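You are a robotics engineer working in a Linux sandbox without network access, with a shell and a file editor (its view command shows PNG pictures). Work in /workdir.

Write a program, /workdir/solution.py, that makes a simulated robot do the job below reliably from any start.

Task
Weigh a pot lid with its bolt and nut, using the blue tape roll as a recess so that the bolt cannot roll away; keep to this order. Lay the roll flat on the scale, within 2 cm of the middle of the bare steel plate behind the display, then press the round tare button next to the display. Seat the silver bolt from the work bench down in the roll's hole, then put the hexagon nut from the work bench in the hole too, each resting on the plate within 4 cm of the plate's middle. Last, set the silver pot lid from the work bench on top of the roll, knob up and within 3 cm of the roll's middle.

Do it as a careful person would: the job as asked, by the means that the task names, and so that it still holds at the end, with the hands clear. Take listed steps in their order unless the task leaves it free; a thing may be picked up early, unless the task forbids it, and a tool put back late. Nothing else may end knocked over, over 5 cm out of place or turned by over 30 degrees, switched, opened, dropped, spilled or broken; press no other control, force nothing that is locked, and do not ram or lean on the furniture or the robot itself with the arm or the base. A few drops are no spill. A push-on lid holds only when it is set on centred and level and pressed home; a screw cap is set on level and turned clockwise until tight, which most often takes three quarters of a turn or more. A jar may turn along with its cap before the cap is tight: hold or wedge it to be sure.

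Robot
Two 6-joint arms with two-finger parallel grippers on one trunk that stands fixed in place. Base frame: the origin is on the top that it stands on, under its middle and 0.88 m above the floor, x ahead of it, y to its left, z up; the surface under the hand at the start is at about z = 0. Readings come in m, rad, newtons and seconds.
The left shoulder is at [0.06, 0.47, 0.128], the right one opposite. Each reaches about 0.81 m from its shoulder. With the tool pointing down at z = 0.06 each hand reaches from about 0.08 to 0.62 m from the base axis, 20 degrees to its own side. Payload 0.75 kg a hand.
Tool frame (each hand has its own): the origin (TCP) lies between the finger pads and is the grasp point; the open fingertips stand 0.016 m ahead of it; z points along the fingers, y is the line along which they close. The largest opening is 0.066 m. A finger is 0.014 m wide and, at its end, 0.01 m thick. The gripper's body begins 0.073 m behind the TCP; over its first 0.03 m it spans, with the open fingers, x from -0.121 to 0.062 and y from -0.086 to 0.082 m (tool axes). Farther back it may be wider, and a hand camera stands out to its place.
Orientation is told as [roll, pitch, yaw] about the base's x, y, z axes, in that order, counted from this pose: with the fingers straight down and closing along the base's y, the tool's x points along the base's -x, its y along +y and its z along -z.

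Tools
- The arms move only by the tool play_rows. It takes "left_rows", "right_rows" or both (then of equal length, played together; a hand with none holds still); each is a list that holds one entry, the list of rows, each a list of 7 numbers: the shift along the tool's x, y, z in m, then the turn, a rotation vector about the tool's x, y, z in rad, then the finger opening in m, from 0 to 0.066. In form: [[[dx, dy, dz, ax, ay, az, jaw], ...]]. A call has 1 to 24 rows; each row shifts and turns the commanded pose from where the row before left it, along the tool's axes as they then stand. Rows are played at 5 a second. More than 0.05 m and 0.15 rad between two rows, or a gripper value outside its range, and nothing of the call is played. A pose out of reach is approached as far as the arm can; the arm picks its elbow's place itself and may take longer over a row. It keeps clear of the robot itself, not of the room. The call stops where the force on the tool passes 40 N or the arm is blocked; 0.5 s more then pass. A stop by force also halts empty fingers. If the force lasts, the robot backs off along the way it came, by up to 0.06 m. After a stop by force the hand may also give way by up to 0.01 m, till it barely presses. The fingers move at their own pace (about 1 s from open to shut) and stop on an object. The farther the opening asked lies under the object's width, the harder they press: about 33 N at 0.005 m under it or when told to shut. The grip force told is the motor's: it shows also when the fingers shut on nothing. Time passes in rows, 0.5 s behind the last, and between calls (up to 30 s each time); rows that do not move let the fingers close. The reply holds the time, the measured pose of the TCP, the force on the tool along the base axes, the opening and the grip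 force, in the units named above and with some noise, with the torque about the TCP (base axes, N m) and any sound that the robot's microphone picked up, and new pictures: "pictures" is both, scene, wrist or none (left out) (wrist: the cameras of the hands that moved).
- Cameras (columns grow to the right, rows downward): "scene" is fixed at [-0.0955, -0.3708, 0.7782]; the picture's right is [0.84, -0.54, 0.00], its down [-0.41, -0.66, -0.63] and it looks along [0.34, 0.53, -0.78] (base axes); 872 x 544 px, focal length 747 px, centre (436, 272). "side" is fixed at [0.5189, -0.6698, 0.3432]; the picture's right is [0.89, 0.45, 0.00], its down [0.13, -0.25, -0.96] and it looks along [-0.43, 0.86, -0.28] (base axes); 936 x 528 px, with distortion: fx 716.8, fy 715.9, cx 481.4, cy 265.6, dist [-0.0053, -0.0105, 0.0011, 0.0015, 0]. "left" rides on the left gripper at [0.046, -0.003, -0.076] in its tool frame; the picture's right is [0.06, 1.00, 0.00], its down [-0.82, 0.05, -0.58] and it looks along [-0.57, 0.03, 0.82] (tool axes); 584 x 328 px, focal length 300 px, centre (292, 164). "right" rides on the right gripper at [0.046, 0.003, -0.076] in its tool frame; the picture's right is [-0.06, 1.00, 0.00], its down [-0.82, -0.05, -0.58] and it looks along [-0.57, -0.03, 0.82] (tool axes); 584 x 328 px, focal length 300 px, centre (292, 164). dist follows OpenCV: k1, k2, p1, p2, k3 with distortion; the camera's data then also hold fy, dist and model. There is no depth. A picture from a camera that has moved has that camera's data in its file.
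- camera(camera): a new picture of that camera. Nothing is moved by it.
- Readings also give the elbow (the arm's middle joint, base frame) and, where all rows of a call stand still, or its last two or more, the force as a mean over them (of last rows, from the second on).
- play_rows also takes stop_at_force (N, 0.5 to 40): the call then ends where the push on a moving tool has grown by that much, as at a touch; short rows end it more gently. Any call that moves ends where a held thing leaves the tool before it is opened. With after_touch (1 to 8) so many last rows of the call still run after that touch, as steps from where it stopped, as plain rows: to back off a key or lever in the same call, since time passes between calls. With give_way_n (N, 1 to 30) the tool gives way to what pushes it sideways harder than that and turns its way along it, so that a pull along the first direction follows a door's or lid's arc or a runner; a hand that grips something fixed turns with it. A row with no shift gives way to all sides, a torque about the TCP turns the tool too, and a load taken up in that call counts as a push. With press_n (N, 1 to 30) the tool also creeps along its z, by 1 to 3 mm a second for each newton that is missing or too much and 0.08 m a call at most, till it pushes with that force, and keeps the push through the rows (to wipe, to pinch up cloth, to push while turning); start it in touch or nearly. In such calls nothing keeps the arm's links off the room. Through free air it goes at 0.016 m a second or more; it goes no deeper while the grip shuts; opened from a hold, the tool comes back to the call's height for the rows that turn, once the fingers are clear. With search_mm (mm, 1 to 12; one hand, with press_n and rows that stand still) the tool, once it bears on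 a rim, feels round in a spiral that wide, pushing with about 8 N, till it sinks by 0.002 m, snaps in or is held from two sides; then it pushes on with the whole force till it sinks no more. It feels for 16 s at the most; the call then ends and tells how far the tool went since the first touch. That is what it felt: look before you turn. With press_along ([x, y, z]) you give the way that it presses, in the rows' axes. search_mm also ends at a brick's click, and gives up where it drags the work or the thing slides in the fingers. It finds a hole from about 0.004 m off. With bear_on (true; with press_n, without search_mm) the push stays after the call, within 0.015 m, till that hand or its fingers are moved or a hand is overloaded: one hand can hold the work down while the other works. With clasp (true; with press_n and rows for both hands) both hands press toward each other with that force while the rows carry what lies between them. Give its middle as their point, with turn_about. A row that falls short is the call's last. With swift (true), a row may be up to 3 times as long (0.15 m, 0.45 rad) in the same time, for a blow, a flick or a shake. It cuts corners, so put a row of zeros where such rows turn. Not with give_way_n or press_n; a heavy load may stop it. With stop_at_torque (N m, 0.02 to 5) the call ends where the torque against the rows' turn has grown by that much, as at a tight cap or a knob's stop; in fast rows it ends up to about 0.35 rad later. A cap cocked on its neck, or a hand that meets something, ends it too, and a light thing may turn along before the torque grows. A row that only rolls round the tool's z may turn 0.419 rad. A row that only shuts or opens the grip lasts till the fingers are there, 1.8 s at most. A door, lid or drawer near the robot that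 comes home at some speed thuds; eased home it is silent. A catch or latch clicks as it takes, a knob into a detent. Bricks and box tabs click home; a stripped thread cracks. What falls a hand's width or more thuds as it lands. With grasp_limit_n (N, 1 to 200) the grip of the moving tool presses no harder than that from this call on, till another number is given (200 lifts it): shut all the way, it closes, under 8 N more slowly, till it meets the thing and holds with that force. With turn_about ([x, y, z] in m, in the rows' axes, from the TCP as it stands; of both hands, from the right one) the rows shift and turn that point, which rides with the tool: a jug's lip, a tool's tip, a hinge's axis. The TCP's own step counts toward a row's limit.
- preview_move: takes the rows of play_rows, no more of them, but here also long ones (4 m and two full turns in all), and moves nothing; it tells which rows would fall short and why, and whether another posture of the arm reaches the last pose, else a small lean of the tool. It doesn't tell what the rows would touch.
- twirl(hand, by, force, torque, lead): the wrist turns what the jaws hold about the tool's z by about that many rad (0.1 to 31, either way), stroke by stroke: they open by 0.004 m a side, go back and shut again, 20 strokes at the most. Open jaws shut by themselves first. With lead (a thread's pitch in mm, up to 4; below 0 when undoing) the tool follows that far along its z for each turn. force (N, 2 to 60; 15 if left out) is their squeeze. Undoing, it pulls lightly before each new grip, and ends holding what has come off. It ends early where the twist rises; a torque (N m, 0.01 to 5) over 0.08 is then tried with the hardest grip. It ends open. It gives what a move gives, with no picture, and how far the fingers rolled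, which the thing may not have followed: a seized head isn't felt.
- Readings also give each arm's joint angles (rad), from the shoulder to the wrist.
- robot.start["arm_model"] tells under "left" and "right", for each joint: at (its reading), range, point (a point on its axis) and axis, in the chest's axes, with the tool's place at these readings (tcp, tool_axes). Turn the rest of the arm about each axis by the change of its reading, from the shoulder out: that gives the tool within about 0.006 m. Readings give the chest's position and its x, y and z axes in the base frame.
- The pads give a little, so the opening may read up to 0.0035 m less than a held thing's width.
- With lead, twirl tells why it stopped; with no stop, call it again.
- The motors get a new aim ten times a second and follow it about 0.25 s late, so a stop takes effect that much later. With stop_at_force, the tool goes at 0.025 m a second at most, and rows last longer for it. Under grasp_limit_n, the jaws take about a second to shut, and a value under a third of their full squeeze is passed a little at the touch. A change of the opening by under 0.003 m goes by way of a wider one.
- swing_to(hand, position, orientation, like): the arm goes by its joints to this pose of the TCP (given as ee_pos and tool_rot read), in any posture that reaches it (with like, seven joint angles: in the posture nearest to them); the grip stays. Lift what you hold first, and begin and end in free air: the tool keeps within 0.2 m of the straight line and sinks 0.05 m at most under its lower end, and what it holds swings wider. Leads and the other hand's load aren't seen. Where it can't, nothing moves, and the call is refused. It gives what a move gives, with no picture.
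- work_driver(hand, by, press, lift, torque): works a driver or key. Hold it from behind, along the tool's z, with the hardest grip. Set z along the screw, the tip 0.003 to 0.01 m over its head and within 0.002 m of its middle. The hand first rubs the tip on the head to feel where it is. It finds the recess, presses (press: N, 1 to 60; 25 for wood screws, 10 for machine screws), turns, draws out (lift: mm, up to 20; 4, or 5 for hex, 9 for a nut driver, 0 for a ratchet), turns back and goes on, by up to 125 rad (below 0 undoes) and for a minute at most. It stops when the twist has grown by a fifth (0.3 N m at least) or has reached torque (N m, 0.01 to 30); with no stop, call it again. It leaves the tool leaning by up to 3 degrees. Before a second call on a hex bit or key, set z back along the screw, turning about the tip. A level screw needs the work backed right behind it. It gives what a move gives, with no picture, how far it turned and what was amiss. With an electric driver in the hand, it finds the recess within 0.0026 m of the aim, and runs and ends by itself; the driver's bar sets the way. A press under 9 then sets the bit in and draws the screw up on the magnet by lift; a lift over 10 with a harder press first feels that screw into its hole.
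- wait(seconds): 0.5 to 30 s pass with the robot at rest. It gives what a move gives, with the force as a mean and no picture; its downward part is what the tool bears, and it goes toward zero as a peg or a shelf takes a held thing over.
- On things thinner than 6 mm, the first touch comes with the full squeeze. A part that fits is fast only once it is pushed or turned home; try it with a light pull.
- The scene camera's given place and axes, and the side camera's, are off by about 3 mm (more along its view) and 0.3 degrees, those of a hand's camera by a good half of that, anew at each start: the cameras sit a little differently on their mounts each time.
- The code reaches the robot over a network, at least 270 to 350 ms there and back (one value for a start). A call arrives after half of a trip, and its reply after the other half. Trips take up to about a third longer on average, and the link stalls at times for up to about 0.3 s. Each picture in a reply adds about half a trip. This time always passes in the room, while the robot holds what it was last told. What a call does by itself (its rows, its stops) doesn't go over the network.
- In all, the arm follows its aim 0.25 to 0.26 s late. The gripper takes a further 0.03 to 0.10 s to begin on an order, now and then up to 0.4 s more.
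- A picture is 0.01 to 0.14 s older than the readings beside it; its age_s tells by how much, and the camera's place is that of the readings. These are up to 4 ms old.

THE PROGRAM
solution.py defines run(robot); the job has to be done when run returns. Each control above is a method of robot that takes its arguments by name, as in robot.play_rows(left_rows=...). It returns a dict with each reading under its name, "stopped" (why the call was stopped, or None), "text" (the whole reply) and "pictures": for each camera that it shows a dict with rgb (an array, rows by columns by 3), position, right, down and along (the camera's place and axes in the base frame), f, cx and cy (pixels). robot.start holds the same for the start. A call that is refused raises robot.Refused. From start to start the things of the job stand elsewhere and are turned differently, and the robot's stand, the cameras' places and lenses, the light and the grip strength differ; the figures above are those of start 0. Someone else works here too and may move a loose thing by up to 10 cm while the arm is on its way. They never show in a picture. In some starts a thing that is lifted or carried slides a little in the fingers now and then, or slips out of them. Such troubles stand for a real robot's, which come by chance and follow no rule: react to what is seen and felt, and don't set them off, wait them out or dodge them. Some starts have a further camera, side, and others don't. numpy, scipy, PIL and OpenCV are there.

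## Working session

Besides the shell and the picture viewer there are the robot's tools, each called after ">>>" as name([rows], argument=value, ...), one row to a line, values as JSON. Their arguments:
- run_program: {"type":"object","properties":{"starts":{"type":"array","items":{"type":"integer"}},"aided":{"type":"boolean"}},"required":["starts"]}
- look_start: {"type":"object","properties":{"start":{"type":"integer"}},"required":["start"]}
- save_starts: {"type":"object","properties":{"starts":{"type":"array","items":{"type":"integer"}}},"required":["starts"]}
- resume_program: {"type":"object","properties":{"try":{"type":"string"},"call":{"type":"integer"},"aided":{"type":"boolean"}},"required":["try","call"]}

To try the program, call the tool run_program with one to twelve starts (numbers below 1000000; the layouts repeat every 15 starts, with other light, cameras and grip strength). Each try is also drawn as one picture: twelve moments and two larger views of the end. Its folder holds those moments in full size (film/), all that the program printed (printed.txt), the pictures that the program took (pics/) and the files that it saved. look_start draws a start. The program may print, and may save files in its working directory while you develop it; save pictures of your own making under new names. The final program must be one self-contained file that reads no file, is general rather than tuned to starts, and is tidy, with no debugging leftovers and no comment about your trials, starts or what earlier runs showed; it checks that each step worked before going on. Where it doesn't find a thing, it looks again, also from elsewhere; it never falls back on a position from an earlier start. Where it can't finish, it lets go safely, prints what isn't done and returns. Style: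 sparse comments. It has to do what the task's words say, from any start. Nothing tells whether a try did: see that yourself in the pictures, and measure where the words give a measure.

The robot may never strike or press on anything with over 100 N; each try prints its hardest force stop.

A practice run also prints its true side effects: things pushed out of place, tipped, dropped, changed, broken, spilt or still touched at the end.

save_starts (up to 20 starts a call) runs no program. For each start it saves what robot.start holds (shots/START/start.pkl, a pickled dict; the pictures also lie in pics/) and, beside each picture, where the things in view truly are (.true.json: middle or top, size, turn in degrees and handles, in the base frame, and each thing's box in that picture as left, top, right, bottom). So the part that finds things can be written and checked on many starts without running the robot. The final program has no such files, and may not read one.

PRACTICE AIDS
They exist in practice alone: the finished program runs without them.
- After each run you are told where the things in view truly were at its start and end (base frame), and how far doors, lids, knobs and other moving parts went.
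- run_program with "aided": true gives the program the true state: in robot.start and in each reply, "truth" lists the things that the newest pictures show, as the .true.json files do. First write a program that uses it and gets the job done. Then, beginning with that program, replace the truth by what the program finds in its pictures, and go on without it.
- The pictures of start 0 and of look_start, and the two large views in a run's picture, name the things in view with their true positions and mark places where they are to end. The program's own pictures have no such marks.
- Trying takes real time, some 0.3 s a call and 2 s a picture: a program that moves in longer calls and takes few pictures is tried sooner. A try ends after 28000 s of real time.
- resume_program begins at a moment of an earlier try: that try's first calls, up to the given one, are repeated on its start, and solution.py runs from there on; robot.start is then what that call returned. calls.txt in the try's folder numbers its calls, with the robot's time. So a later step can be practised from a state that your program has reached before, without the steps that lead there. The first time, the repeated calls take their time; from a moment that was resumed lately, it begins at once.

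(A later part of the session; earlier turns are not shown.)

```bash
cd /workdir; cat src/g_job.py
```

```text
# ---------------------------------------------------------------- the job

# The grip is the tool's pose in the thing's frame.
Hold = namedtuple("Hold", "arm thing grip width")
PALM = np.array([[x, y, -0.073] for x in np.linspace(-0.121, 0.062, 5) for y in (-0.086, 0.0, 0.082)])
CARRY, TRIES = 0.065, 12


class Job:
    """Plans and makes the moves, and checks each by sight."""

    def __init__(self, robot):
        self.arms = [Arm(robot, hand) for hand in ("right", "left")]
        self.bench = Bench(robot, self.arms)
        self.places, self.homes, self.failed, self.load = self.bench.places, {}, [], None

    def costs(self, arm, thing, tools, jaw, floor, poses=None):
        """How awkward each tool pose is: by reach, wrist roll, lean and nearness to other things."""
        lifted = tools.copy()
        lifted[:, 2, 3] += CARRY - floor
        reach, roll = arm.strain(lifted)
        cost = 3 * np.clip((reach - 0.555) / 0.03, 0, None) ** 2 + (roll / 1.5) ** 4 + 6 * (1 + tools[:, 2, 2])
        cost[(reach > arm.REACH) | (np.abs(roll) > 2.4)] = np.inf
        fingers = [finger_points(jaw, side, 0.001, np.r_[0:0.031:0.005, 0.045, 0.06], (0.014, 0.01)) for side in (-1, 1)]
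        palm = apply_each(tools, PALM)
        points = np.hstack([apply_each(tools, np.vstack(fingers)), palm])
        cost += 1e4 * np.maximum(-0.001 - points[..., 2].min(1), 0)
        if poses is not None and thing.small:
            points = np.hstack([points, apply_each(poses, thing.hull)])
        for other, pose in self.places.items():
            if other is not thing:
                cost += 20 * np.exp(-other.gap(pose, points, floor).min(1) / 0.003)
        behind = np.maximum(BENCH[1] + 0.025 - palm[..., 0], palm[..., 2] - 0.15).min(1)
        trunk = np.hypot(palm[..., 0], palm[..., 1]).min(1) - 0.05
        return cost + 8 * np.exp(-behind / 0.01) + 8 * np.exp(-trunk / 0.01)

    def plate(self):
        return self.places[SCALE] @ frame(SCALE.plate)

    def goals(self, thing, arm, back):
        """The poses in which a thing may be set down: for the job, or back where it came from."""
        if back:
            return [self.homes[thing.name] @ level(0, turn) @ thing.topple for turn in thing.alike]
        if thing is ROLL:
            return [level([*self.plate()[:2, 3], SCALE.height], turn) for turn in thing.alike]
        hole = np.array([*self.places[ROLL][:2, 3], SCALE.height])
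        if thing is LID:
            return [level(hole + UP * (ROLL.height - LID.hollow), turn) for turn in thing.alike]
        if thing is BOLT:
            # Across the other arm's way and a little towards it, to leave room for the nut.
            way = next(other for other in self.arms if other is not arm).bearing(hole)
            spot = hole - 0.008 * heading(way)
            return [level(spot, way + turn) @ frame([0.001, 0, 0]) for turn in (-np.pi / 2, np.pi / 2)]
        rings = [arc(radius, 0, count)[:-1] for radius, count in ((0.007, 8), (0.011, 16), (0.015, 24), (0.019, 24))]
        spots = hole + np.vstack(rings)
        spots = spots[np.linalg.norm(spots - self.plate()[:3, 3], axis=1) < 0.031]
        return [level(spot, turn) for spot in spots for turn in ROUND]

    def placing(self, hold, back=False):
        """The cost and the pose of the best way to set down a thing held so."""
        arm, thing, grip, width = hold
        poses = np.array(self.goals(thing, arm, back))
        costs = self.costs(arm, thing, poses @ grip, width + 0.007, poses[0, 2, 3], poses)
        return costs.min(), poses[costs.argmin()]

    def holds(self, thing, pose):
        """The ways to take a thing, the easiest first: cost, stance of the hand, hold and opening."""
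        leans = np.radians([0, 8, 16, 24, -8, -16] if thing.small else [0, 8, 16, 24])
        options, stances = [], list(product((0, np.pi), leans))
        # On the roll's rim, the fingers must stay well over the wall.
        lift = 0.002 if thing.small and pose[2, 3] > SCALE.height + 0.01 else 0.0
        for arm, pinch, share in product(self.arms, thing.pinches, (1, 0.5)):
            jaw = min(pinch.width + 2 * share * thing.slack, WIDE)
            grips = np.array([hand_pose(pinch.tip + UP * (lift + 0.005 * abs(lean)), pinch.turn + flip, lean)
                              for flip, lean in stances])
            costs = self.costs(arm, thing, pose @ grips, jaw, pose[2, 3]) + pinch.cost + 4 * (1 - share)
            for tool in self.failed:
                costs += 3 * np.exp(-(((pose @ grips - tool) * [2, 2, 2, 60]) ** 2).sum((1, 2)))
            options += [(cost, stance, Hold(arm, thing, grip, pinch.width), jaw)
                        for cost, stance, grip in zip(costs, stances, grips)]
        return sorted(options, key=itemgetter(0))

    def plan(self, thing, back):
        """The best hold and opening for both taking and placing, and whether to go by way of the thing's old place."""
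        pose, weighed, least, best = self.settle(thing), Counter(), np.inf, None
        astray = thing.small and apart(pose, self.homes.get(thing.name, pose)) > 0.04
        for cost, stance, hold, jaw in self.holds(thing, pose):
            if cost < least and weighed[hold.arm, stance] < 4 and hold.arm.solve(pose @ hold.grip) is not None:
                weighed[hold.arm, stance] += 1
                for detour in {back, back or astray}:
                    total = cost + self.placing(hold, detour)[0] + 5 * detour
                    if total < least:
                        least, best = total, (hold, jaw, detour)
        if best is None:
            raise Mishap("it is out of reach")
        return best

    def settle(self, thing):
        """Puts a thing's noted pose level on its floor, unless it is clearly tilted or raised."""
        pose = self.places[thing]
        floor = self.bench.floor_under(thing, pose)
        if tilt_of(pose) < 0.06 and abs(floor - pose[2, 3]) < 0.005:
            self.places[thing] = level([*pose[:2, 3], floor], yaw_of(pose))
        return self.places[thing]

    def pick(self, hold, jaw):
        arm, thing, grip, width = hold
        planned = self.places[thing]
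        self.bench.use(arm).travel(raised(planned @ grip @ frame([0.02, 0, 0]), 0.055))
        arm.grip(WIDE)
        # A thing that has been found here again and again may be hidden from just above.
        hidden = sum(apart(tool, planned @ grip) < 0.015 for tool in self.failed) > 1
        self.failed.append(planned @ grip)
        if self.bench.follow(arm.look(), thing) is None and not hidden:
            raise Mishap("it is no longer there")
        pose = self.settle(thing)
        if abs(wrap(yaw_of(pose) - yaw_of(planned))) > 2:
            grip = thing.variants(np.eye(4))[-1] @ grip
        tool = pose @ grip
        arm.grip(jaw)
        if not arm.lower(tool, [0.03, 0.015, 0.006, 0.0]) and arm.pose[2, 3] > tool[2, 3] + thing.height / 2:
            raise Mishap("the fingers met something")
        arm.grip(0.0)
        if not width - 0.006 < arm.opening < width + 0.005:
            raise Mishap("the grasp missed")
        self.failed.clear()
        self.homes.setdefault(thing.name, pose)
        # The fingers centre the thing along the line on which they close.
        off, closing = (inverse(pose) @ arm.pose - grip)[:3, 3], grip[:3, 1]
        arm.held, self.load = arm.opening, hold._replace(grip=frame(off - (off @ closing) * closing) @ grip)

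    def carry(self, back):
        """Lifts the load and brings it over its goal."""
        arm, thing, grip, _ = self.load
        height = max(CARRY, self.places[thing][2, 3] + 0.025) + grip[2, 3]
        goal = self.placing(self.load, back)[1]
        arm.rise(height)
        arm.travel(raised(goal @ grip, CARRY - goal[2, 3]), height)
        return goal

    def set_down(self, goal):
        """Lowers the load till it is borne; tells whether that was at about the right height."""
        arm, thing, grip, _ = self.load
        borne = not arm.lower(goal @ grip, [0.034, 0.022, 0.013, 0.005]) or arm.touch(0.014, 0.0025)
        return borne and arm.pose[2, 3] - (goal @ grip)[2, 3] < (0.005 if thing.small else 0.018)

    def release(self):
        """Opens the fingers, notes where the load has been left, and lifts the hand clear."""
        (arm, thing, grip, _), self.load = self.load, None
        self.places[thing] = arm.pose @ inverse(grip)
        arm.grip(arm.opening + (0.009 if thing.small else 0.02))
        arm.rise(max(arm.CRUISE, arm.pose[2, 3] + 0.05))

    def slide(self):
        """Draws the roll over the plate to its middle, so that what lies in it goes along."""
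        arm, shift = self.load.arm, (self.plate() - self.places[ROLL])[:3, 3] * [1, 1, 0]
        arm.move(frame(shift + 0.002 * UP) @ arm.pose, 0.005)
        self.release()

    def place(self):
        arm, thing = self.load[:2]
        if thing is ROLL and self.in_place(ROLL, 0.025):
            return self.slide()
        for _ in range(3):
            goal = self.carry(False)
            if thing.small:
                if self.bench.follow(arm.look(), ROLL) is None:
                    raise Mishap("the roll is no longer there")
                goal = self.placing(self.load)[1]
            if self.set_down(goal):
                return self.release()
        raise Mishap("it does not come to rest in its place")

    def back_off(self):
        """Takes back to the bench what is still held, or else sets it down on the spot, and lifts the hands clear."""
        if self.load:
            arm, borne = self.load.arm, False
            with suppress(Mishap):
                borne = arm.held and self.set_down(self.carry(True))
            with suppress(Mishap):
                if arm.held and not borne:
                    arm.touch(0.15, 0.004)
            with suppress(Mishap):
                self.release()
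        for arm in self.arms:
            with suppress(Mishap):
                if not arm.parked:
                    arm.grip(max(arm.opening + 0.009, arm.jaw))
                    arm.rise(arm.CRUISE)

    def in_place(self, thing, slack=0.0):
        pose, plate = self.places[thing], self.plate()
        over = pose[2, 3] - SCALE.height
        if thing is ROLL:
            return apart(pose, plate) < 0.007 + slack and abs(over) < 0.006 and tilt_of(pose) < 0.09
        if thing is LID:
            return apart(pose, self.places[ROLL]) < 0.02 and 0.006 < over < 0.02 and tilt_of(pose) < 0.12
        outmost = np.linalg.norm((apply(pose, thing.hull) - self.places[ROLL][:3, 3])[:, :2], axis=1).max()
        seated = abs(over) < 0.006 and (thing is BOLT or isinstance(thing, Nut))
        return seated and outmost < ROLL.hole + 0.004 and apart(pose, plate) < 0.037

    def restore(self):
        """Brings a displaced roll back to the middle and sees to what was in it."""
        print("roll: it has been displaced")
        seated, self.bench.seated = self.bench.seated, []
        for thing in [ROLL, *seated]:
            self.put(thing)

    def confirm(self, view, thing):
        """Finds a thing anew unless the view shows it where it was."""
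        pose = self.bench.follow(view, thing)
        if pose is None or apart(pose, self.places[thing]) > 0.005:
            self.bench.find(thing)

    def put(self, thing):
        """Looks for a thing and moves it, till it is seen to be in its place."""
        mishaps = 0
        for attempt in range(TRIES + 1):
            try:
                view = self.bench.find(thing, mishaps)
                shape = self.bench.shape(thing)
                covering = thing is LID and apart(self.places[LID], self.places[ROLL]) < 0.125
                needs_roll = thing is not ROLL and not covering
                if attempt:
                    self.confirm(view, SCALE)
                if attempt and needs_roll:
                    self.confirm(view, ROLL)
                if needs_roll and not self.in_place(ROLL, 0.002 if thing.small else 0.008):
                    self.restore()
                elif self.in_place(shape):
                    if thing.small:
                        self.bench.seated.append(thing)
                    return
                elif attempt < TRIES:
                    hold, jaw, back = self.plan(shape, covering or (thing is BOLT and shape.odd))
                    self.pick(hold, jaw)
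                    (self.back_off if back else self.place)()
            except Mishap as mishap:
                print(f"{thing.name}: {mishap}")
                mishaps += 1
                self.back_off()
        raise Trouble(f"the {thing.name} could not be put in its place")

    def tare(self, attempt):
        """Presses the button with the shut fingers, a little harder at each attempt, and reads the display."""
        if attempt:
            self.bench.find(SCALE)
        button, display = apply(self.settle(SCALE), [SCALE.button, SCALE.display])
        arm = self.bench.use(self.bench.by_nearness(button)[0])
        tools = np.array([hand_pose(button, turn) for turn in ROUND])
        tool = tools[self.costs(arm, None, tools, 0.0, SCALE.height).argmin()]
        arm.travel(raised(tool, 0.06))
        arm.grip(0.0)
        if arm.lower(tool, [0.028, 0.013, 0.004]):
            arm.touch(0.012, 0.004 + 0.001 * attempt)
        arm.rise(arm.CRUISE)
        readings = (self.bench.reads_zero(view) for _, view in self.bench.views(self.bench.sides(display), 0.21))
        if not next((zero for zero in readings if zero is not None), False):
            raise Mishap("the display is not seen to read zero")

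    def persist(self, step):
        """Repeats a step till it goes through without a mishap."""
        for attempt in range(5):
            try:
                return step(attempt)
            except Mishap as mishap:
                print(f"{step.__name__}: {mishap}")
                self.back_off()
        raise Trouble("the step fails again and again")


def run(robot):
    job = Job(robot)
    steps = [("find the things", job.persist, job.bench.learn),
             ("roll on the scale", job.put, ROLL),
             ("tare", job.persist, job.tare),
             ("bolt in the roll", job.put, BOLT),
             ("nut in the roll", job.put, NUT),
             ("lid on the roll", job.put, LID)]
    for done, (_, step, argument) in enumerate(steps):
        try:
            step(argument)
        except Exception as trouble:
            print(f"Stopped: {trouble}. Not done: {', '.join(name for name, _, _ in steps[done:])}.")
            job.back_off()
            break
    else:
        print("Done.")
    for arm in job.arms:
        with suppress(Mishap):
            arm.park()
```

```bash
cd /workdir; cat src/a_head.py src/b_things.py
```

```text
"""Weigh a pot lid with its bolt and nut, with a tape roll as a recess.

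Things are found by fitting their outlines to the pictures. Each arm first learns its
joint offsets from views of the scale, so that its camera and fingers agree with the room.
Poses are 4 x 4 matrices in the base frame; a thing's origin is the middle of its underside.
"""
from collections import Counter, namedtuple
from contextlib import suppress
from copy import copy
from functools import partial
from itertools import product
from operator import attrgetter, itemgetter

import cv2
import numpy as np
from scipy.optimize import least_squares
from scipy.spatial.transform import Rotation

UP = np.array([0.0, 0.0, 1.0])
DOWN = np.diag([-1.0, 1.0, -1.0])
BENCH = (0.03, 0.45, -0.56, 0.56)  # the working area: x from and to, y from and to
WIDE, TIP = 0.066, 0.016  # the largest opening, and how far the fingertips stand ahead of the TCP


class Mishap(Exception):
    """A step went wrong and can be tried again."""


class Trouble(Exception):
    """The job cannot go on."""


# ---------------------------------------------------------------- geometry

def rot(vector):
    return Rotation.from_rotvec(vector).as_matrix()


def rotvec(matrix):
    return Rotation.from_matrix(matrix).as_rotvec()


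def frame(position, axes=np.eye(3)):
    pose = np.eye(4)
    pose[:3, :3], pose[:3, 3] = axes, position
    return pose


def level(position, yaw=0.0):
    return frame(position, rot(UP * yaw))


def hand_pose(tip, yaw=0.0, lean=0.0):
    """The tool's pose with the fingertips at tip, pointing down and leaning ahead."""
    axes = rot(UP * yaw) @ rot([0, -lean, 0]) @ DOWN
    return frame(tip - TIP * axes[:, 2], axes)


def apply(pose, points):
    return np.asarray(points) @ pose[:3, :3].T + pose[:3, 3]


def apply_each(poses, points):
    return np.einsum("nij,mj->nmi", poses[:, :3, :3], points) + poses[:, None, :3, 3]


def inverse(pose):
    return frame(-pose[:3, :3].T @ pose[:3, 3], pose[:3, :3].T)


def nudged(pose, twist):
    return frame(pose[:3, 3] + twist[:3], rot(twist[3:]) @ pose[:3, :3])


def twist_between(a, b):
    return np.r_[b[:3, 3] - a[:3, 3], rotvec(b[:3, :3] @ a[:3, :3].T)]


def raised(pose, height):
    return frame(pose[:3, 3] + UP * height, pose[:3, :3])


def yaw_of(pose):
    return np.arctan2(pose[1, 0], pose[0, 0])


def tilt_of(pose):
    return np.arccos(np.clip(pose[2, 2], -1, 1))


def square(position, half):
    return position[0] - half, position[0] + half, position[1] - half, position[1] + half


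def apart(a, b):
    return np.linalg.norm(a[:2, 3] - b[:2, 3])


def heading(yaw):
    return np.array([np.cos(yaw), np.sin(yaw), 0.0])


def wrap(angle, period=2 * np.pi):
    return (angle + period / 2) % period - period / 2


def ramp(value, low, high):
    return float(np.clip((value - low) / (high - low), 0, 1))


def arc(radius, z, count, start=0.0, end=2 * np.pi, centre=(0.0, 0.0)):
    a = np.linspace(start, end, count + 1)
    return np.c_[centre[0] + radius * np.cos(a), centre[1] + radius * np.sin(a), np.full(len(a), z)]


def along(line, step):
    """Rows of point and direction, spread over a polyline."""
    line = np.asarray(line, float)
    run = np.r_[0, np.cumsum(np.linalg.norm(np.diff(line, axis=0), axis=1))]
    count = max(1, round(run[-1] / step))
    at = (np.arange(count) + 0.5) * run[-1] / count
    piece = np.searchsorted(run, at) - 1
    way = (line[piece + 1] - line[piece]) / (run[piece + 1] - run[piece])[:, None]
    return np.c_[line[piece] + way * (at - run[piece])[:, None], way]


def circle(radius, z, count, centre=(0.0, 0.0)):
    points = arc(radius, z, count, centre=centre)[:-1]
    return np.c_[points, np.cross(UP, points - [*centre, z]) / radius]


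def silhouette(points, eye, step):
    """The outline of a small convex body as seen from the eye."""
    across = np.linalg.svd((eye - points.mean(0))[None])[2][1:]
    hull = cv2.convexHull(np.float32(points @ across.T * 1000), returnPoints=False)[:, 0]
    return along(points[np.r_[hull, hull[0]]], step)



# ---------------------------------------------------------------- the things

# Where the fingertips go, the hand's turn, the thing's width there, and how awkward it is.
Pinch = namedtuple("Pinch", "tip turn width cost", defaults=[0.0])
ROUND = np.radians(np.arange(0, 360, 15))


def aside(pinches, *shifts):
    """The pinches, also set off to either side to keep the fingers clear of a wall."""
    return [pinch._replace(tip=pinch.tip + shift * heading(pinch.turn), cost=pinch.cost + 400 * abs(shift))
            for pinch in pinches for shift in (0.0, *shifts, *np.negative(shifts))]


def silver(colours):
    if not len(colours):
        return 0.0
    return 1 - ramp(np.median((colours.max(1) + 10) / (colours.min(1) + 10)), 1.35, 1.7)


class Thing:
    """The model of a thing in one posture.

    outline: edges to fit; layers: level edges to search for, on a grid and at these turns;
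    body, around: where its colour is judged; sure: the merit that a match needs; distance: to look from;
    blocks: its solid parts (x, half length, half width, rounding, top); berth: its middle's least gap to others;
    slack: the fingers' play on each side; alike: turns that make no difference; odd: an unusual posture.
    """

    small = odd = propped = False
    turns, alike, topple = [0.0], ROUND, np.eye(4)
    grain, hole, berth = 0.0, -1.0, -0.04
    jitters = [level(point) for point in [0, *arc(0.004, 0, 6)[:-1]]]

    def gap(self, pose, points, floor=0.0):
        """The distance of each point from the parts that stand over the floor."""
        x, y, z = np.moveaxis(apply(inverse(pose), points), -1, 0)
        gap = np.ones_like(x)
        for middle, length, width, rounding, top in self.blocks:
            if pose[2, 3] + top > floor + 0.005:
                a, b = np.abs(x - middle) - length, np.abs(y) - width
                plan = np.hypot(np.maximum(a, 0), np.maximum(b, 0)) + np.minimum(np.maximum(a, b), 0)
                gap = np.minimum(gap, np.max([plan - rounding, self.hole - plan, z - top], axis=0))
        return gap

    def edges(self, eye):
        return self.outline

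    def variants(self, pose):
        """The poses that look much alike."""
        return [pose]

    def marks(self, points):
        """The parts of the outline that have to be seen."""
        return []

    def likeness(self, view, pose):
        body, around = view.colours(apply(pose, self.body)), view.colours(apply(pose, self.around))
        return self.judge(body, around, pose[2, 3]) if min(len(body), len(around)) >= 4 else 0.0

    def judge(self, body, around, floor):
        grey = around.mean(1)
        ground = np.median(grey)
        unrest = np.percentile(np.abs(grey - ground), 65) + 0.06 * ground + 1
        contrast = ramp((np.percentile(body.mean(1), 40) - ground) / unrest, 0.5, 5)
        # Only on the dark bench must a steel part be lighter than its ground.
        return silver(body) * (0.7 + 0.3 * contrast if floor > 0.012 else contrast)


class Scale(Thing):
    name, height, size = "scale", 0.018, 0.14
    grid, turns, distance, sure = 0.0025, np.radians(np.arange(0, 360, 4)), 0.33, 0.5
    plate = np.array([0.018, 0.0, height])
    button = np.array([-0.0857, -0.055, 0.021])
    display = np.array([-0.0857, 0.0, height])
    corners = [arc(0.02, 0.017, 6, k * np.pi / 2, (k + 1) * np.pi / 2, (x * 0.0895, y * 0.0645))
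               for k, (x, y) in enumerate([(1, 1), (-1, 1), (-1, -1), (1, -1)])]
    window = display + [[x * 0.012, y * 0.03, 0] for x, y in [(1, 1), (-1, 1), (-1, -1), (1, -1), (1, 1)]]
    outline = np.vstack([along(np.vstack(corners + [corners[0][:1]]), 0.007), along(window, 0.003),
                         circle(0.009, 0.019, 16, button[:2])])
    layers = [(height, outline)]
    blocks = [(0, 0.09, 0.065, 0.02, height)]

    def variants(self, pose):
        return [pose, pose @ level(0, np.pi)]

    def likeness(self, view, pose):
        return 1.0


class Roll(Thing):
    name, height, size = "roll", 0.025, 0.06
    grid, distance, sure, slack = 0.0015, 0.23, 0.55, 0.01
    outer, core, hole = 0.056, 0.0412, 0.0378
    top = np.vstack([circle(outer, height, 64), circle(core, height, 48), circle(hole, height, 32)])
    layers = [(height, top[:112])]
    body, around = arc(0.049, height, 48), arc(0.0395, height, 48)
    blocks = [(0, 0, 0, outer, height)]
    pinches = [Pinch(0.047 * heading(turn) + 0.005 * UP, turn + np.pi / 2, 0.0175) for turn in ROUND]

    def edges(self, eye):
        foot = circle(self.outer, 0.0, 48)
        return np.vstack([self.top, foot[foot[:, :2] @ eye[:2] > 2 * self.outer ** 2]])

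    def judge(self, body, around, floor):
        blue, core = (np.log((colours[:, 2] + 5) / (colours[:, 0] + 5)) for colours in (body, around))
        return ramp(np.percentile(blue, 60) - np.percentile(core, 40), 0.1, 0.5)


class Lid(Thing):
    name, height, size = "lid", 0.062, 0.092
    grid, distance, sure, slack = 0.002, 0.26, 0.5, 0.014
    radius, knob, hollow = 0.0875, 0.019, 0.016
    layers = [(0.0035, circle(radius, 0.0035, 80)), (0.0145, circle(0.0695, 0.0145, 48)),
              (0.056, circle(knob, 0.056, 24))]
    outline = np.vstack([edges for _, edges in layers] + [circle(0.015, 0.0605, 16)])
    body = np.vstack([arc(0.079, 0.006, 40), arc(0.05, 0.018, 40)])
    blocks = [(0, 0, 0, radius, 0.012), (0, 0, 0, 0.072, 0.03), (0, 0, 0, knob, height)]
    pinches = [Pinch(0.04 * UP, turn, 0.038) for turn in ROUND[:12]]

    def likeness(self, view, pose):
        return silver(view.colours(apply(pose, self.body)))


class Nut(Thing):
    name, height, size, small = "nut", 0.008, 0.012, True
    grid, distance, sure, slack, berth = 0.0007, 0.2, 0.58, 0.008, 0.003
    turns, alike = np.radians(np.arange(0, 60, 10)), ROUND[::4]
    jitters = [level(point) for point in [0, *arc(0.0025, 0, 6)[:-1]]]
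    outline = np.vstack([along(arc(0.0098, 0.0073, 6), 0.0019), circle(0.0042, height, 14)])
    layers = [(height, outline)]
    body, around = arc(0.0066, height, 18), np.vstack([arc(0.014, 0.005, 18), arc(0.018, 0.005, 18)])
    blocks, hull = [(0, 0, 0, 0.0095, height)], arc(0.0095, 0.004, 6)
    pinches = aside([Pinch(0.002 * UP, turn, 0.016, 8 * abs(wrap(turn, np.pi / 3))) for turn in ROUND[:12]], 0.0035)


class NutOnEdge(Nut):
    height, odd = 0.016, True
    turns, alike = np.radians(np.arange(0, 180, 12)), [0.0, np.pi]
    hull = np.vstack([arc(0.0093, y, 6)[:, [0, 2, 1]] for y in (-0.0038, 0.0038)]) + 0.008 * UP
    crest = along(hull[[1, 2, 9, 8, 1]], 0.0015)
    layers = [(height, crest), (0.01, silhouette(hull, UP, 0.0015))]
    body = np.array(list(product([-0.003, 0, 0.003], [-0.002, 0, 0.002], [height])))
    pinches = aside([Pinch(0.004 * UP, 0.0, 0.008)], 0.0035)

    def edges(self, eye):
        return np.vstack([silhouette(self.hull, eye, 0.0015), self.crest])


class Bolt(Thing):
    """It lies along x with its head behind; at a steeper pitch, one end is propped up."""

    name, height, size, small = "bolt", 0.017, 0.034, True
    grid, distance, sure, slack, berth, grain = 0.001, 0.2, 0.48, 0.01, -0.002, 0.0013
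    turns, alike = np.radians(np.arange(0, 360, 9)), [0.0, np.pi]
    jitters = [level([x, y, 0], turn) for x, y, turn in product((-0.002, 0.002), (-0.002, 0, 0.002), (-0.05, 0.05))]
    head = np.vstack([arc(0.0096, x, 6)[:, [2, 0, 1]] for x in (-0.028, -0.022)])
    shank = np.vstack([arc(0.0037, x, 16)[:, [2, 0, 1]] for x in (-0.022, 0.028)])
    neck = along([[-0.0215, -0.003, 0.0042], [-0.0215, 0.003, 0.0042]], 0.002)
    flanks = np.array([[x, side * y, 0.001] for x in np.linspace(0.019, 0.03, 5)
                       for y in np.linspace(0.0065, 0.011, 4) for side in (-1, 1)])
    back = np.array(list(product(np.linspace(-0.016, 0.024, 15), np.linspace(-0.003, 0.003, 5), [0.002])))
    blocks = [(0, 0.024, 0, 0.005, 0.013), (-0.025, 0.003, 0.009, 0.001, height)]

    def __init__(self, pitch=0.066):
        self.odd = self.propped = abs(pitch) > 0.1
        rise, run = 0.028 * np.sin(pitch), np.cos(pitch)
        self.axis = frame(UP * max(0.005 * run + rise, 0.0085 * run - rise), rot([0, pitch, 0]))
        self.body = apply(self.axis, np.linspace(-0.026, 0.026, 27)[:, None] * [1, 0, 0])
        ends = np.vstack([arc(0.014, 0, 10, -np.pi / 2, np.pi / 2, (0.022, 0)),
                          arc(0.016, 0, 10, np.pi / 2, 1.5 * np.pi, (-0.024, 0))])
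        self.around = np.vstack([apply(self.axis, ends)] + [self.body[::3] + [0, y, 0] for y in (0.012, -0.012)])
        self.hull = apply(self.axis, np.vstack([self.head, self.shank[::4]]))
        self.pinches = [Pinch(apply(self.axis, [x, 0, 0]) - 0.005 * UP, 0.0, 0.0095, 100 * abs(x + 0.003))
                        for x in (-0.003, -0.011, 0.007, 0.016)]
        if not self.propped:
            self.pinches += aside([Pinch(0.002 * UP, np.pi / 2, 0.057, 1.0)], 0.003, 0.006)
        edges = self.edges(UP * 10)
        parts = np.array_split(edges[edges[:, 2].argsort()], 3 if self.propped else 1)
        self.layers = [(part[:, 2].mean() + 0.001, part) for part in parts]

    def edges(self, eye):
        eye = apply(inverse(self.axis), eye)
        head, shank = silhouette(self.head, eye, 0.0016), silhouette(self.shank, eye, 0.0024)
        joined = (head[:, 0] > -0.025) & (np.abs(head[:, 1]) < 0.006) & (np.abs(head[:, 3]) < 0.7)
        edges = np.vstack([head[~joined], shank[shank[:, 0] > -0.018], self.neck])
        return np.c_[apply(self.axis, edges[:, :3]), edges[:, 3:] @ self.axis[:3, :3].T]

    def variants(self, pose):
        return [pose] if self.propped else [pose, pose @ level([0.004, 0, 0], np.pi)]

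    def marks(self, points):
        return [apply(inverse(self.axis), points)[:, 0] < -0.0205]

    def likeness(self, view, pose):
        axis = pose @ self.axis
        head, tip = (view.unrest(apply(axis, self.flanks * [end, 1, 1])) for end in (-1, 1))
        wrong_way = 0.0 if self.propped else ramp(tip / head, 1.1, 1.5)
        gleam = np.percentile(np.r_[0, view.colours(apply(axis, self.back)).mean(1)], 90) / view.white
        return super().likeness(view, pose) * ramp(gleam, 0.15, 0.6) * (1 - 0.3 * wrong_way)


class BoltOnHead(Thing):
    name, height, size, small, odd = "bolt", 0.057, 0.012, True, True
    grid, distance, sure, slack, berth = 0.001, 0.2, 0.48, 0.01, 0.005
    turns, jitters, topple = Nut.turns, Nut.jitters, frame(0.005 * UP, rot([0, 0.55, 0]))
    head = np.vstack([arc(0.0096, z, 6) for z in (0.001, 0.006)])
    shank = np.vstack([arc(0.0046, z, 16) for z in (0.006, height)])
    tip = circle(0.0042, height, 14)
    layers = [(0.005, along(arc(0.0096, 0.005, 6), 0.0019)), (height, tip)]
    body, around = arc(0.007, 0.006, 18), Nut.around
    blocks, hull = [(0, 0, 0, 0.0096, height)], head
    pinches = [Pinch(0.036 * UP, turn, 0.0095) for turn in ROUND[:12]]

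    def edges(self, eye):
        shank = silhouette(self.shank, eye, 0.003)
        return np.vstack([silhouette(self.head, eye, 0.0016), shank[shank[:, 2] > 0.01], self.tip])

    def marks(self, points):
        return [points[:, 2] < 0.008, points[:, 2] > 0.054]


SCALE, ROLL, LID, NUT, BOLT = Scale(), Roll(), Lid(), Nut(), Bolt()
# The postures in which each thing may come to lie.
SHAPES = {"scale": [SCALE], "roll": [ROLL], "lid": [LID], "nut": [NUT, NutOnEdge()],
          "bolt": [BOLT, *(Bolt(pitch) for pitch in np.radians([-60, -46, -33, -21, 23, 35])), BoltOnHead()]}
```

```bash
cd /workdir; cat src/f_bench.py
```

```text
# ---------------------------------------------------------------- the bench

TILTS = [np.eye(4)] + [frame(UP * 0.025 * tilt, rot(tilt * heading(yaw + 3.5 * tilt)))
                       for tilt in (0.15, 0.3) for yaw in ROUND[::4]]


def distinct(matches, distance):
    """The three best matches that lie apart."""
    ranked = sorted(matches, key=merit, reverse=True)
    return [match for k, match in enumerate(ranked)
            if all(apart(match.pose, better.pose) > distance for better in ranked[:k])][:3]


def trusted(match, hints):
    """Less is asked of a match at a place where the thing has been seen before."""
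    expected = any(apart(match.pose, hint) < 0.006 for hint in hints)
    return match.merit > (min(match.thing.sure, 0.48) if expected else match.thing.sure)


class Bench:
    """Where the things are, and how to find them."""

    def __init__(self, robot, arms):
        self.robot, self.arms = robot, arms
        self.places, self.seated = {}, []

    def use(self, arm):
        for other in self.arms:
            if other is not arm:
                other.park()
        return arm

    def by_nearness(self, position):
        return sorted(self.arms, key=lambda arm: np.linalg.norm(arm.shoulder - position) - 0.15 * (not arm.parked))

    def shape(self, thing):
        """A thing in the posture in which it was last seen."""
        return next((shape for shape in SHAPES[thing.name] if shape in self.places), thing)

    def note(self, thing, pose):
        if thing is ROLL:
            for inner in map(self.shape, self.seated):
                self.places[inner] = frame((pose - self.places[ROLL])[:3, 3] * [1, 1, 0]) @ self.places[inner]
        self.places.pop(self.shape(thing), None)
        self.places[thing] = pose

    def floors(self, thing):
        """The heights at which a thing may lie: on the bench, the scale, the roll's rim or the bolt's shank."""
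        floors = [0.0]
        if thing is not SCALE and SCALE in self.places:
            floors.append(SCALE.height)
        if thing in (BOLT, NUT) and ROLL in self.places:
            floors.append(self.places[ROLL][2, 3] + ROLL.height)
        if thing is NUT and BOLT in self.seated:
            floors.append(SCALE.height + 0.011)
        return floors

    def floor_under(self, thing, pose):
        return min(self.floors(thing), key=lambda z: abs(z - pose[2, 3]))

    def room(self, thing, points, floor):
        """The distance of each point from the other things that stand over a floor and are known for sure."""
        others = [other for other in self.places if not other.small] + [self.shape(other) for other in self.seated]
        gaps = [other.gap(self.places[other], points, floor) for other in others if other.name != thing.name]
        return np.min(gaps + [np.ones(points.shape[:-1])], axis=0)

    def footing(self, thing, points, floor):
        """How far each point is, in plan, from what stands over a floor and from what makes that floor."""
        return self.room(thing, points - UP, floor), self.room(thing, points - UP, floor - 0.008) * (floor > 0)

    def bears(self, thing, points, floor):
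        """Tells at which points the thing can lie on a floor."""
        free, overhang = self.footing(thing, points, floor)
        fits = (free > thing.berth) & (overhang < thing.size / 4) & ~(thing.propped & (free > thing.size))
        return (fits | (thing is SCALE)) & (points[..., 0] < BENCH[1] - 0.015)

    def doubt(self, thing, pose):
        """Nothing passes through other things or stays up unpropped; the scale's button and digits resemble a nut."""
        if thing is SCALE and SCALE in self.places:
            return 0.7 * (abs(wrap(yaw_of(pose) - yaw_of(self.places[SCALE]))) > 2)
        if isinstance(thing, Bolt):
            room, plan = (self.room(thing, apply(pose, thing.body) - drop, pose[2, 3]).min() for drop in (0, UP))
            unpropped = max(ramp(room, 0.008, 0.014), ramp(plan, 0.001, 0.005))
            return ramp(room, 0.003, -0.001) + thing.propped * (0.3 + unpropped)
        if isinstance(thing, Nut) and SCALE in self.places:
            free, overhang = self.footing(thing, pose[:3, 3], self.floor_under(thing, pose))
            x, y, _ = apply(inverse(self.places[SCALE]), pose[:3, 3]) - SCALE.button
            mimic = 1.5 * (np.hypot(x, y) < 0.014) + 0.6 * (abs(x) < 0.016 and 0.018 < y < 0.092)
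            return mimic + max(ramp(free, 0.002, -0.001), ramp(overhang, 0.002, 0.006))
        return 0.0

    def fit(self, view, thing, pose, reach, tilts=TILTS[:1]):
        """Fits a thing that lies level or, if it is large, tilted."""
        turn = 0.15 if len(thing.turns) > 1 else 0.001
        match = view.fit(thing, pose, [0.004, 0.004, 0.002, 0.006, 0.006, turn], reach)
        if thing in (ROLL, LID) and match.likeness > 0.5:
            loose = [0.01, 0.01, 0.01, 0.15, 0.15, turn]
            tilted = max((view.fit(thing, match.pose @ tilt, loose, 8) for tilt in tilts), key=merit)
            match = tilted if tilted.score > match.score + 0.08 else match
        return match._replace(merit=match.merit * (1 - 0.35 * self.doubt(thing, match.pose)))

    def polish(self, view, thing, pose):
        best = max((self.fit(view, thing, variant @ jitter, 3 if thing.small else 6)
                    for variant in thing.variants(pose) for jitter in thing.jitters), key=merit)
        for _ in range(2 if thing in (ROLL, LID) else 0):
            tilted = self.fit(view, thing, best.pose, 3, TILTS)
            best = tilted if tilted.merit > best.merit + 0.05 else best
        return best

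    def search(self, view, thing, area, floors, count=4):
        found = []
        for floor in floors:
            for pose in view.candidates(thing, area, floor, count, allowed=partial(self.bears, thing, floor=floor)):
                found += [self.fit(view, thing, variant, 3 if thing.small else 4) for variant in thing.variants(pose)]
        found = [max(match, self.polish(view, thing, match.pose), key=merit) for match in distinct(found, thing.size)]
        return distinct(found, thing.size)

    def follow(self, view, thing):
        """A thing's exact pose, if it is about where it was; else None."""
        match = self.polish(view, thing, self.places[thing])
        if not trusted(match, [self.places[thing]] if thing.small else []):
            return None
        # The arms are calibrated on the scale's noted pose, so that stays as it is.
        if thing is not SCALE:
            self.note(thing, match.pose)
        return match.pose

    def spot(self, view, thing, guess):
        """The best match in a hand camera's view about a guess, in any posture, or None."""
        area = square(guess, 0.12)
        found = [self.polish(view, shape, self.places[shape]) for shape in SHAPES[thing.name] if shape in self.places]
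        for shape in SHAPES[thing.name]:
            found += self.search(view, shape, area, self.floors(shape))
            best = max(found, key=merit, default=None)
            if best and best.merit > best.thing.sure + 0.1:
                area = square(best.pose[:3, 3], 0.02)
        return best

    def overview(self):
        self.use(None)
        names = [name for name in ("scene", "side") if name in self.robot.start["pictures"]]
        return [View(self.robot.camera(camera=name)["pictures"][name]) for name in names]

    def survey(self, thing, views):
        """The likeliest places of a thing by the fixed cameras."""
        found = distinct([match for view in views for match in self.search(view, thing, BENCH, [0.0], 8)], 0.05)
        return [level([*m.pose[:2, 3], 0.0], yaw_of(m.pose)) for m in found if m.merit > 0.6 * thing.sure]

    def sides(self, position, first=0):
        """A place, with each arm and turn of the hand to look at it."""
        return product([position], self.by_nearness(position), np.roll([0.0, 0.8, -0.8], -first))

    def guesses(self, thing, glimpses, first):
        """Where to look and how: the last place, the fixed cameras' picks, the whole bench, what was glimpsed."""
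        if self.shape(thing) in self.places:
            yield from self.sides(self.places[self.shape(thing)][:3, 3], first)
        for pose in self.survey(thing, self.overview()):
            yield pose[:3, 3], None, 0.0
        for y, x in product((-0.16, -0.32, 0.0, 0.16, 0.32), (0.2, 0.35)):
            yield np.array([x, y, 0.0]), None, 0.0
        for glimpse in distinct(glimpses, 0.02):
            yield from self.sides(glimpse.pose[:3, 3])

    def views(self, guesses, distance):
        """Takes a hand camera's view of each guess that is in reach."""
        for position, arm, turn in guesses:
            arm = arm or self.by_nearness(position)[0]
            pose = arm.viewpoint(position, distance, turn)
            if pose is not None:
                self.use(arm).travel(pose)
                arm.grip(WIDE)
                yield position, arm.look()

    def find(self, thing, first=0):
        """Locates a thing with a hand camera and returns the view that shows it; first varies the side to look from."""
        known, glimpses = [self.places[shape] for shape in SHAPES[thing.name] if shape in self.places], []
        for guess, view in self.views(self.guesses(thing, glimpses, first), thing.distance):
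            for other in (ROLL, LID, *self.seated):
                near = other in self.places and apart(self.places[other], frame(guess)) < other.size + 0.06
                if near and other is not thing:
                    self.follow(view, other)
            match = self.spot(view, thing, guess)
            if match is None:
                continue
            if trusted(match, known + [glimpse.pose for glimpse in glimpses if glimpse.merit > 0.42]):
                self.note(match.thing, match.pose)
                return view
            glimpses.append(match)
        raise Trouble(f"the {thing.name} was not found")

    def calibrate(self, arm, scale):
        """Sights the scale from several sides; tells whether one set of offsets fits all the views."""
        side, shots = -np.sign(self.use(arm).shoulder[1]), []
        for distance, turn in [(0.33, -0.8), (0.3, 0.0), (0.27, 0.8), (0.23, -0.3)]:
            pose = arm.viewpoint(apply(scale, [-0.012, 0, 0]), distance, turn * side)
            if pose is not None:
                arm.travel(pose, min(pose[2, 3], 0.17))
                view = arm.look()
                shots.append((arm.angles, view))
        models = [Calibration(arm.chain, arm.model.nominal) for _ in shots]
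        merits = [model.learn(shots[k:] + shots[:k], scale) for k, model in enumerate(models)]
        if len(shots) < 3 or np.min(merits, axis=1).max() < SCALE.sure:
            return False
        arm.model = models[np.sum(merits, axis=1).argmax()]
        return True

    def learn(self, attempt):
        """Calibrates both arms on the scale, which must stay put meanwhile, and finds the things roughly."""
        earlier = self.overview()
        self.places.clear()
        self.places.update((SCALE, pose) for pose in self.survey(SCALE, earlier)[:1])
        if SCALE not in self.places or attempt > 1:
            self.find(SCALE)
        scale = self.places[SCALE]
        if not all(self.calibrate(arm, scale) for arm in reversed(self.arms)):
            raise Mishap("the views of the scale disagree")
        later = self.overview()
        before, after = (max(self.fit(view, SCALE, scale, 3).merit for view in views) for views in (earlier, later))
        if after < 0.7 * before:
            raise Mishap("the scale has moved")
        for thing in (ROLL, LID, BOLT, NUT):
            self.places.update((thing, pose) for pose in self.survey(thing, later)[:1])

    def reads_zero(self, view):
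        """Whether the display's writing is as short as "0 g"; None if it cannot be seen."""
        scale = self.follow(view, SCALE)
        if scale is None:
            return None
        y, x = np.meshgrid(np.linspace(0.028, -0.028, 113), np.linspace(0.01, -0.01, 41))
        points = apply(scale, SCALE.display + np.dstack([x, y, np.zeros_like(x)]))
        if not view.shows(points.reshape(-1, 3)).all():
            return None
        grey = sample(view.rgb, view.project(points))[..., 1].astype(float)
        dark, light = np.percentile(grey, [2, 75])
        inked = np.flatnonzero((grey < (dark + light) / 2)[:, 4:-4].sum(0) > 2)
        return np.ptp(inked) * 0.0005 < 0.03 if len(inked) and dark < 0.8 * light else None
```

```bash
cd /workdir; cat src/e_arm.py src/d_kin.py
```

```text
def rows_between(a, b, jaw):
    shift, turn = (b - a)[:3, 3], rotvec(a[:3, :3].T @ b[:3, :3])
    count = int(max(np.linalg.norm(shift) / 0.045, np.linalg.norm(turn) / 0.14)) + 1
    return [[*(a[:3, :3] @ rot(turn * k / count)).T @ shift / count, *turn / count, jaw] for k in range(count)]


class Arm:
    """Moves one arm along straight lines, with a lead that makes up for sag and joint friction."""

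    # Command minus reading of a joint that turns back, then forth; the shoulder's is per metre of reach.
    LEAD = np.array([[-0.0025, -0.085, -0.013, -0.005, -0.0045, -0.0035],
                     [0.0025, -0.003, 0.004, 0.005, 0.0045, 0.0035]])
    LEEWAY = np.array([0.008, 0.04, 0.02, 0.012, 0.012, 0.012])
    REACH, WRIST, CRUISE = 0.584, 0.2, 0.115

    def __init__(self, robot, hand):
        self.robot, self.hand = robot, hand
        self.chain = Chain(robot.start, hand)
        self.shoulder = self.chain.points[1]
        lens = inverse(read_pose(robot.start, hand)) @ camera_pose(robot.start["pictures"][hand])
        self.model = Calibration(self.chain, lens)
        self.lead, self.way = self.LEAD.copy(), np.zeros(6, int)
        self.jaw, self.held, self.parked, self.adrift = WIDE, 0.0, False, False
        self.command = read_pose(robot.start, hand)
        self.read(robot.start)

    def read(self, reply):
        rough = np.array(reply[self.hand + "_joint angles"])[JOINTS]
        exact = self.chain.solve(read_pose(reply, self.hand), rough)
        self.angles, self.opening = rough if exact is None else exact, reply[self.hand + "_opening"]

    @property
    def pose(self):
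        return self.model.tool(self.angles)

    def bearing(self, position):
        return np.arctan2(position[..., 1] - self.shoulder[1], position[..., 0] - self.shoulder[0])

    def strain(self, poses):
        """How far the wrist is from the shoulder, and how far it is rolled, at each pose."""
        wrist = poses[..., :3, 3] - self.WRIST * poses[..., :3, 2]
        roll = wrap(self.bearing(wrist) - np.arctan2(-poses[..., 1, 0], -poses[..., 0, 0]))
        return np.linalg.norm(wrist - self.shoulder, axis=-1), roll

    def solve(self, pose):
        """The joint angles for a pose, with the elbow bent and the wrist unflipped, or None."""
        sense = self.chain.axes[0, 2]
        seed = np.array([sense * self.bearing(pose[:3, 3]), 0.2, 1.4, 0.0, 1.5, sense * self.strain(pose)[1]])
        angles = self.model.angles(pose, seed)
        if angles is None or angles[2] < 0.4 or abs(angles[3]) > 1.2 or angles[4] < 0.15:
            return None
        return angles if (np.abs(self.chain.limits - angles[:, None]) > 0.06).all() else None

    def gain(self, angles):
        return np.array([1, np.linalg.norm(self.chain.forward(angles)[:2, 3] - self.shoulder[:2]), 1, 1, 1, 1])

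    def order(self, control, **arguments):
        """Calls a control and takes in its reply."""
        try:
            reply = control(**arguments)
        except self.robot.Refused as refusal:
            self.command, self.adrift = self.chain.forward(self.angles), True
            raise Mishap(f"the move was refused ({refusal})") from None
        self.read(reply)
        self.parked = False
        self.adrift |= "out of reach" in reply["text"]
        if reply["stopped"]:
            self.command, self.adrift = read_pose(reply, self.hand), True
        if self.opening < self.held / 2:
            self.held = 0.0
            raise Mishap("it slipped out of the fingers")
        if reply["stopped"]:
            raise Mishap(reply["stopped"])
        return reply

    def play(self, rows, **options):
        for first in range(0, len(rows), 24):
            part = np.array(rows[first:first + 24], float).tolist()
            reply = self.order(self.robot.play_rows, **{self.hand + "_rows": [part]}, **options)
        return reply

    def swing(self, angles):
        """Goes by the joints; this also makes the commanded pose known again when it has gone adrift."""
        goal = self.chain.forward(angles)
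        turn = Rotation.from_matrix(goal[:3, :3] @ DOWN).as_euler("xyz")
        self.order(self.robot.swing_to, hand=self.hand, position=goal[:3, 3].tolist(), orientation=turn.tolist(),
                   like=np.insert(angles, 2, 0).tolist())
        self.command, self.adrift = goal, False

    def rest(self, count=1):
        return [[0.0] * 6 + [self.jaw]] * count

    def move(self, goal, step=0.025, tolerance=0.02):
        """Goes straight to a pose; tells whether it got there."""
        start, end = self.pose, self.solve(goal)
        if end is None:
            raise Mishap("out of reach")
        count = int(max(np.linalg.norm((goal - start)[:3, 3]) / step, np.abs(end - self.angles).max() / 0.11)) + 1
        rows, command, way, mark = [], self.command, self.way, self.angles
        for share in np.arange(1, count + 1) / count:
            near = self.angles + share * (end - self.angles)
            pose = frame((start + share * (goal - start))[:3, 3], self.model.tool(near)[:3, :3])
            angles = self.model.angles(pose, near)
            if angles is None:
                raise Mishap("the way is out of reach")
            turned = np.abs(angles - mark) > 0.0012
            way, mark = np.where(turned, angles > mark, way), np.where(turned, angles, mark)
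            aim = angles + self.lead[way, range(6)] * self.gain(angles)
            rows += rows_between(command, self.chain.forward(aim), self.jaw)
            command = self.chain.forward(aim)
        self.command, self.way = command, way
        self.play(rows + self.rest())
        if self.pose[2, 3] - goal[2, 3] > tolerance or apart(self.pose, goal) > 0.025:
            return False
        self.lead[way, range(6)] = (aim - self.angles) / self.gain(self.angles)
        self.adrift |= (np.abs(self.lead - self.LEAD) > 1.5 * self.LEEWAY).any()
        self.lead = np.clip(self.lead, self.LEAD - self.LEEWAY, self.LEAD + self.LEEWAY)
        return True

    def rise(self, height):
        """Straight up to a height, or as far as the arm reaches."""
        for z in np.arange(height, self.pose[2, 3] + 0.004, -0.008):
            goal = raised(self.pose, z - self.pose[2, 3])
            if self.solve(goal) is not None:
                self.move(goal, 0.015)
                break
        if self.adrift:
            self.swing(self.angles)

    def travel(self, goal, height=CRUISE):
        """Up, across and down."""
        over = goal
        if apart(self.pose, goal) > 0.02 or np.linalg.norm(twist_between(self.pose, goal)[3:]) > 0.3:
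            self.rise(height)
            over = raised(goal, max(height - goal[2, 3], 0))
            while self.solve(over) is None and over[2, 3] > goal[2, 3] + 0.008:
                over = raised(over, -0.008)
        if not all(self.move(pose) for pose in ([over, goal] if over[2, 3] > goal[2, 3] + 0.002 else [goal])):
            raise Mishap("something is in the way")
        if self.adrift:
            self.swing(self.angles)

    def lower(self, goal, heights):
        """Sinks by stages, each making up for the error of the last; tells whether the way was free."""
        heights = [height for height in heights if goal[2, 3] + height < self.pose[2, 3] - 0.005] or heights[-1:]
        return all(self.move(raised(goal, height), 0.007, 0.005 if stage else 0.008)
                   for stage, height in enumerate(heights))

    def touch(self, depth, give):
        """Creeps down by depth at most, till the tool trails its command by give; tells whether it did."""
        start = self.pose[2, 3]
        for drop in np.arange(1, 30) * 0.002:
            before, self.command = self.command, raised(self.command, -0.002)
            self.play(rows_between(before, self.command, self.jaw))
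            sunk = start - self.pose[2, 3]
            if drop - sunk > give or sunk > depth:
                break
        return drop - sunk > give

    def grip(self, jaw):
        self.held, jaw = 0.0, min(jaw, WIDE)
        if abs(jaw - self.jaw) > 0.003:
            self.jaw = jaw
            self.play(self.rest(2))

    def look(self):
        """The hand camera's view, blind to the fingers."""
        picture = self.play(self.rest(), pictures="wrist")["pictures"][self.hand]
        fingers = [apply(self.pose, finger_points(self.opening, side, 0.002)) for side in (-1, 1)]
        return View(picture, self.pose @ self.model.lens()).without(*fingers)

    def viewpoint(self, target, distance, turn=0.0):
        """A pose in reach from which the target shows between the open fingers, or None."""
        sight = self.model.nominal[:3, 3] + distance * np.array([-0.41, 0, 0.91])
        for lean in np.arange(0, 0.65, 0.1):
            axes = hand_pose(target, self.bearing(target) + turn, lean)[:3, :3]
            pose = frame(target - axes @ sight, axes)
            pose = raised(pose, max(self.CRUISE - pose[2, 3], 0))
            if self.strain(pose)[0] < self.REACH and self.solve(pose) is not None:
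                return pose

    def park(self):
        if not self.parked:
            self.rise(0.17)
            self.swing(self.solve(frame(self.shoulder * [1, 0.9, 0] + [0.16, 0, 0.28], DOWN)))
            self.way, self.parked = np.array([0, 0, 1, 0, 0, 0]), True

# ---------------------------------------------------------------- the arms

JOINTS = [0, 1, 3, 4, 5, 6]  # of the seven readings, the joints that move


class Chain:
    """The kinematics of one arm."""

    def __init__(self, start, hand):
        model, chest = start["arm_model"][hand], np.array(start["chest position"])
        self.home, self.limits, axes, points = (np.array(model[k])[JOINTS] for k in ("at", "range", "axis", "point"))
        self.axes, self.points = axes / np.linalg.norm(axes, axis=1, keepdims=True), points + chest
        self.tool = frame(model["tcp"] + chest, Rotation.from_matrix(np.array(model["tool_axes"]).T).as_matrix())

    def forward(self, angles, slopes=False):
        link, axes, points = np.eye(4), [], []
        for turn, axis, point in zip(rot(self.axes * (angles - self.home)[:, None]), self.axes, self.points):
            axes.append(link[:3, :3] @ axis)
            points.append(apply(link, point))
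            link = link @ frame(point - turn @ point, turn)
        pose = link @ self.tool
        return (pose, np.c_[np.cross(axes, pose[:3, 3] - points), axes].T) if slopes else pose

    def solve(self, pose, angles):
        for _ in range(25):
            now, slope = self.forward(angles, True)
            error = twist_between(now, pose)
            if np.abs(error).max() < 3e-5:
                return angles
            step = np.linalg.solve(slope.T @ slope + 1e-5 * np.eye(6), slope.T @ error)
            angles = np.clip(angles + step * min(1, 0.5 / np.abs(step).max()), *self.limits.T)
        return None


class Calibration:
    """Joint offsets, the camera's seat on the hand and a level shift of the arm, learnt from sightings."""

    SPREAD = np.r_[0.025, 0.012, 0.02, 0.05, 0.04, 0.05, [0.0015] * 3, [0.003] * 3, 0.006, 0.006, 0.01]
    JITTER = np.diag(np.r_[[0.0006] * 3, [0.003] * 3] ** 2)

    def __init__(self, chain, lens):
        self.chain, self.nominal = chain, lens
        self.values, self.sightings = np.zeros(15), {}

    def tool(self, angles, values=None):
        v = self.values if values is None else values
        return level([v[12], v[13], 0], v[14]) @ self.chain.forward(angles + v[:6])

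    def lens(self, values=None):
        return nudged(self.nominal, (self.values if values is None else values)[6:12])

    def angles(self, pose, near):
        v = self.values
        angles = self.chain.solve(inverse(level([v[12], v[13], 0], v[14])) @ pose, near + v[:6])
        return None if angles is None else angles - v[:6]

    def misfit(self, values):
        errors = [weight @ twist_between(scale, self.tool(angles, values) @ self.lens(values) @ seen)
                  for angles, seen, scale, weight in self.sightings.values()]
        return np.concatenate(errors + [values / self.SPREAD])

    def sight(self, angles, view, scale):
        """Fits the scale in one view, afresh, and learns from that; returns the fit's merit."""
        view.pose = self.tool(angles) @ self.lens()
        if self.sightings:
            match = view.fit(SCALE, scale, [0.004] * 3 + [0.02] * 3, 7)
        else:
            turns, spread = yaw_of(scale) + np.radians(np.arange(-10, 11, 2.5)), [0.03, 0.03, 0.015, 0.08, 0.08, 0.1]
            guesses = view.candidates(SCALE, square(scale[:3, 3], 0.05), turns=turns) + [scale]
            rough = [view.fit(SCALE, guess, spread, 8).pose for guess in guesses]
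            match = max((view.fit(SCALE, pose, spread, 6) for pose in rough), key=merit)
        if match.merit > SCALE.sure:
            doubt = np.linalg.inv(match.information / 2 + np.eye(6)) + self.JITTER
            weight = np.linalg.cholesky(np.linalg.inv(doubt)).T
            self.sightings[view] = angles, inverse(view.pose) @ match.pose, scale, weight
            self.values = least_squares(self.misfit, self.values, x_scale=self.SPREAD,
                                        loss="soft_l1", f_scale=2, ftol=1e-3).x
        return match.merit

    def learn(self, shots, scale):
        """Goes twice through the shots (joint angles and view); returns how well the result fits each."""
        for angles, view in shots * 2:
            self.sight(angles, view, scale)
        for angles, view in shots:
            view.pose = self.tool(angles) @ self.lens()
        return [view.fit(SCALE, scale, [0.0003] * 3 + [0.001] * 3, 3).merit for _, view in shots]


def read_pose(reply, hand):
    return frame(reply[hand + "_ee_pos"], Rotation.from_euler("xyz", reply[hand + "_tool_rot"]).as_matrix() @ DOWN)
```

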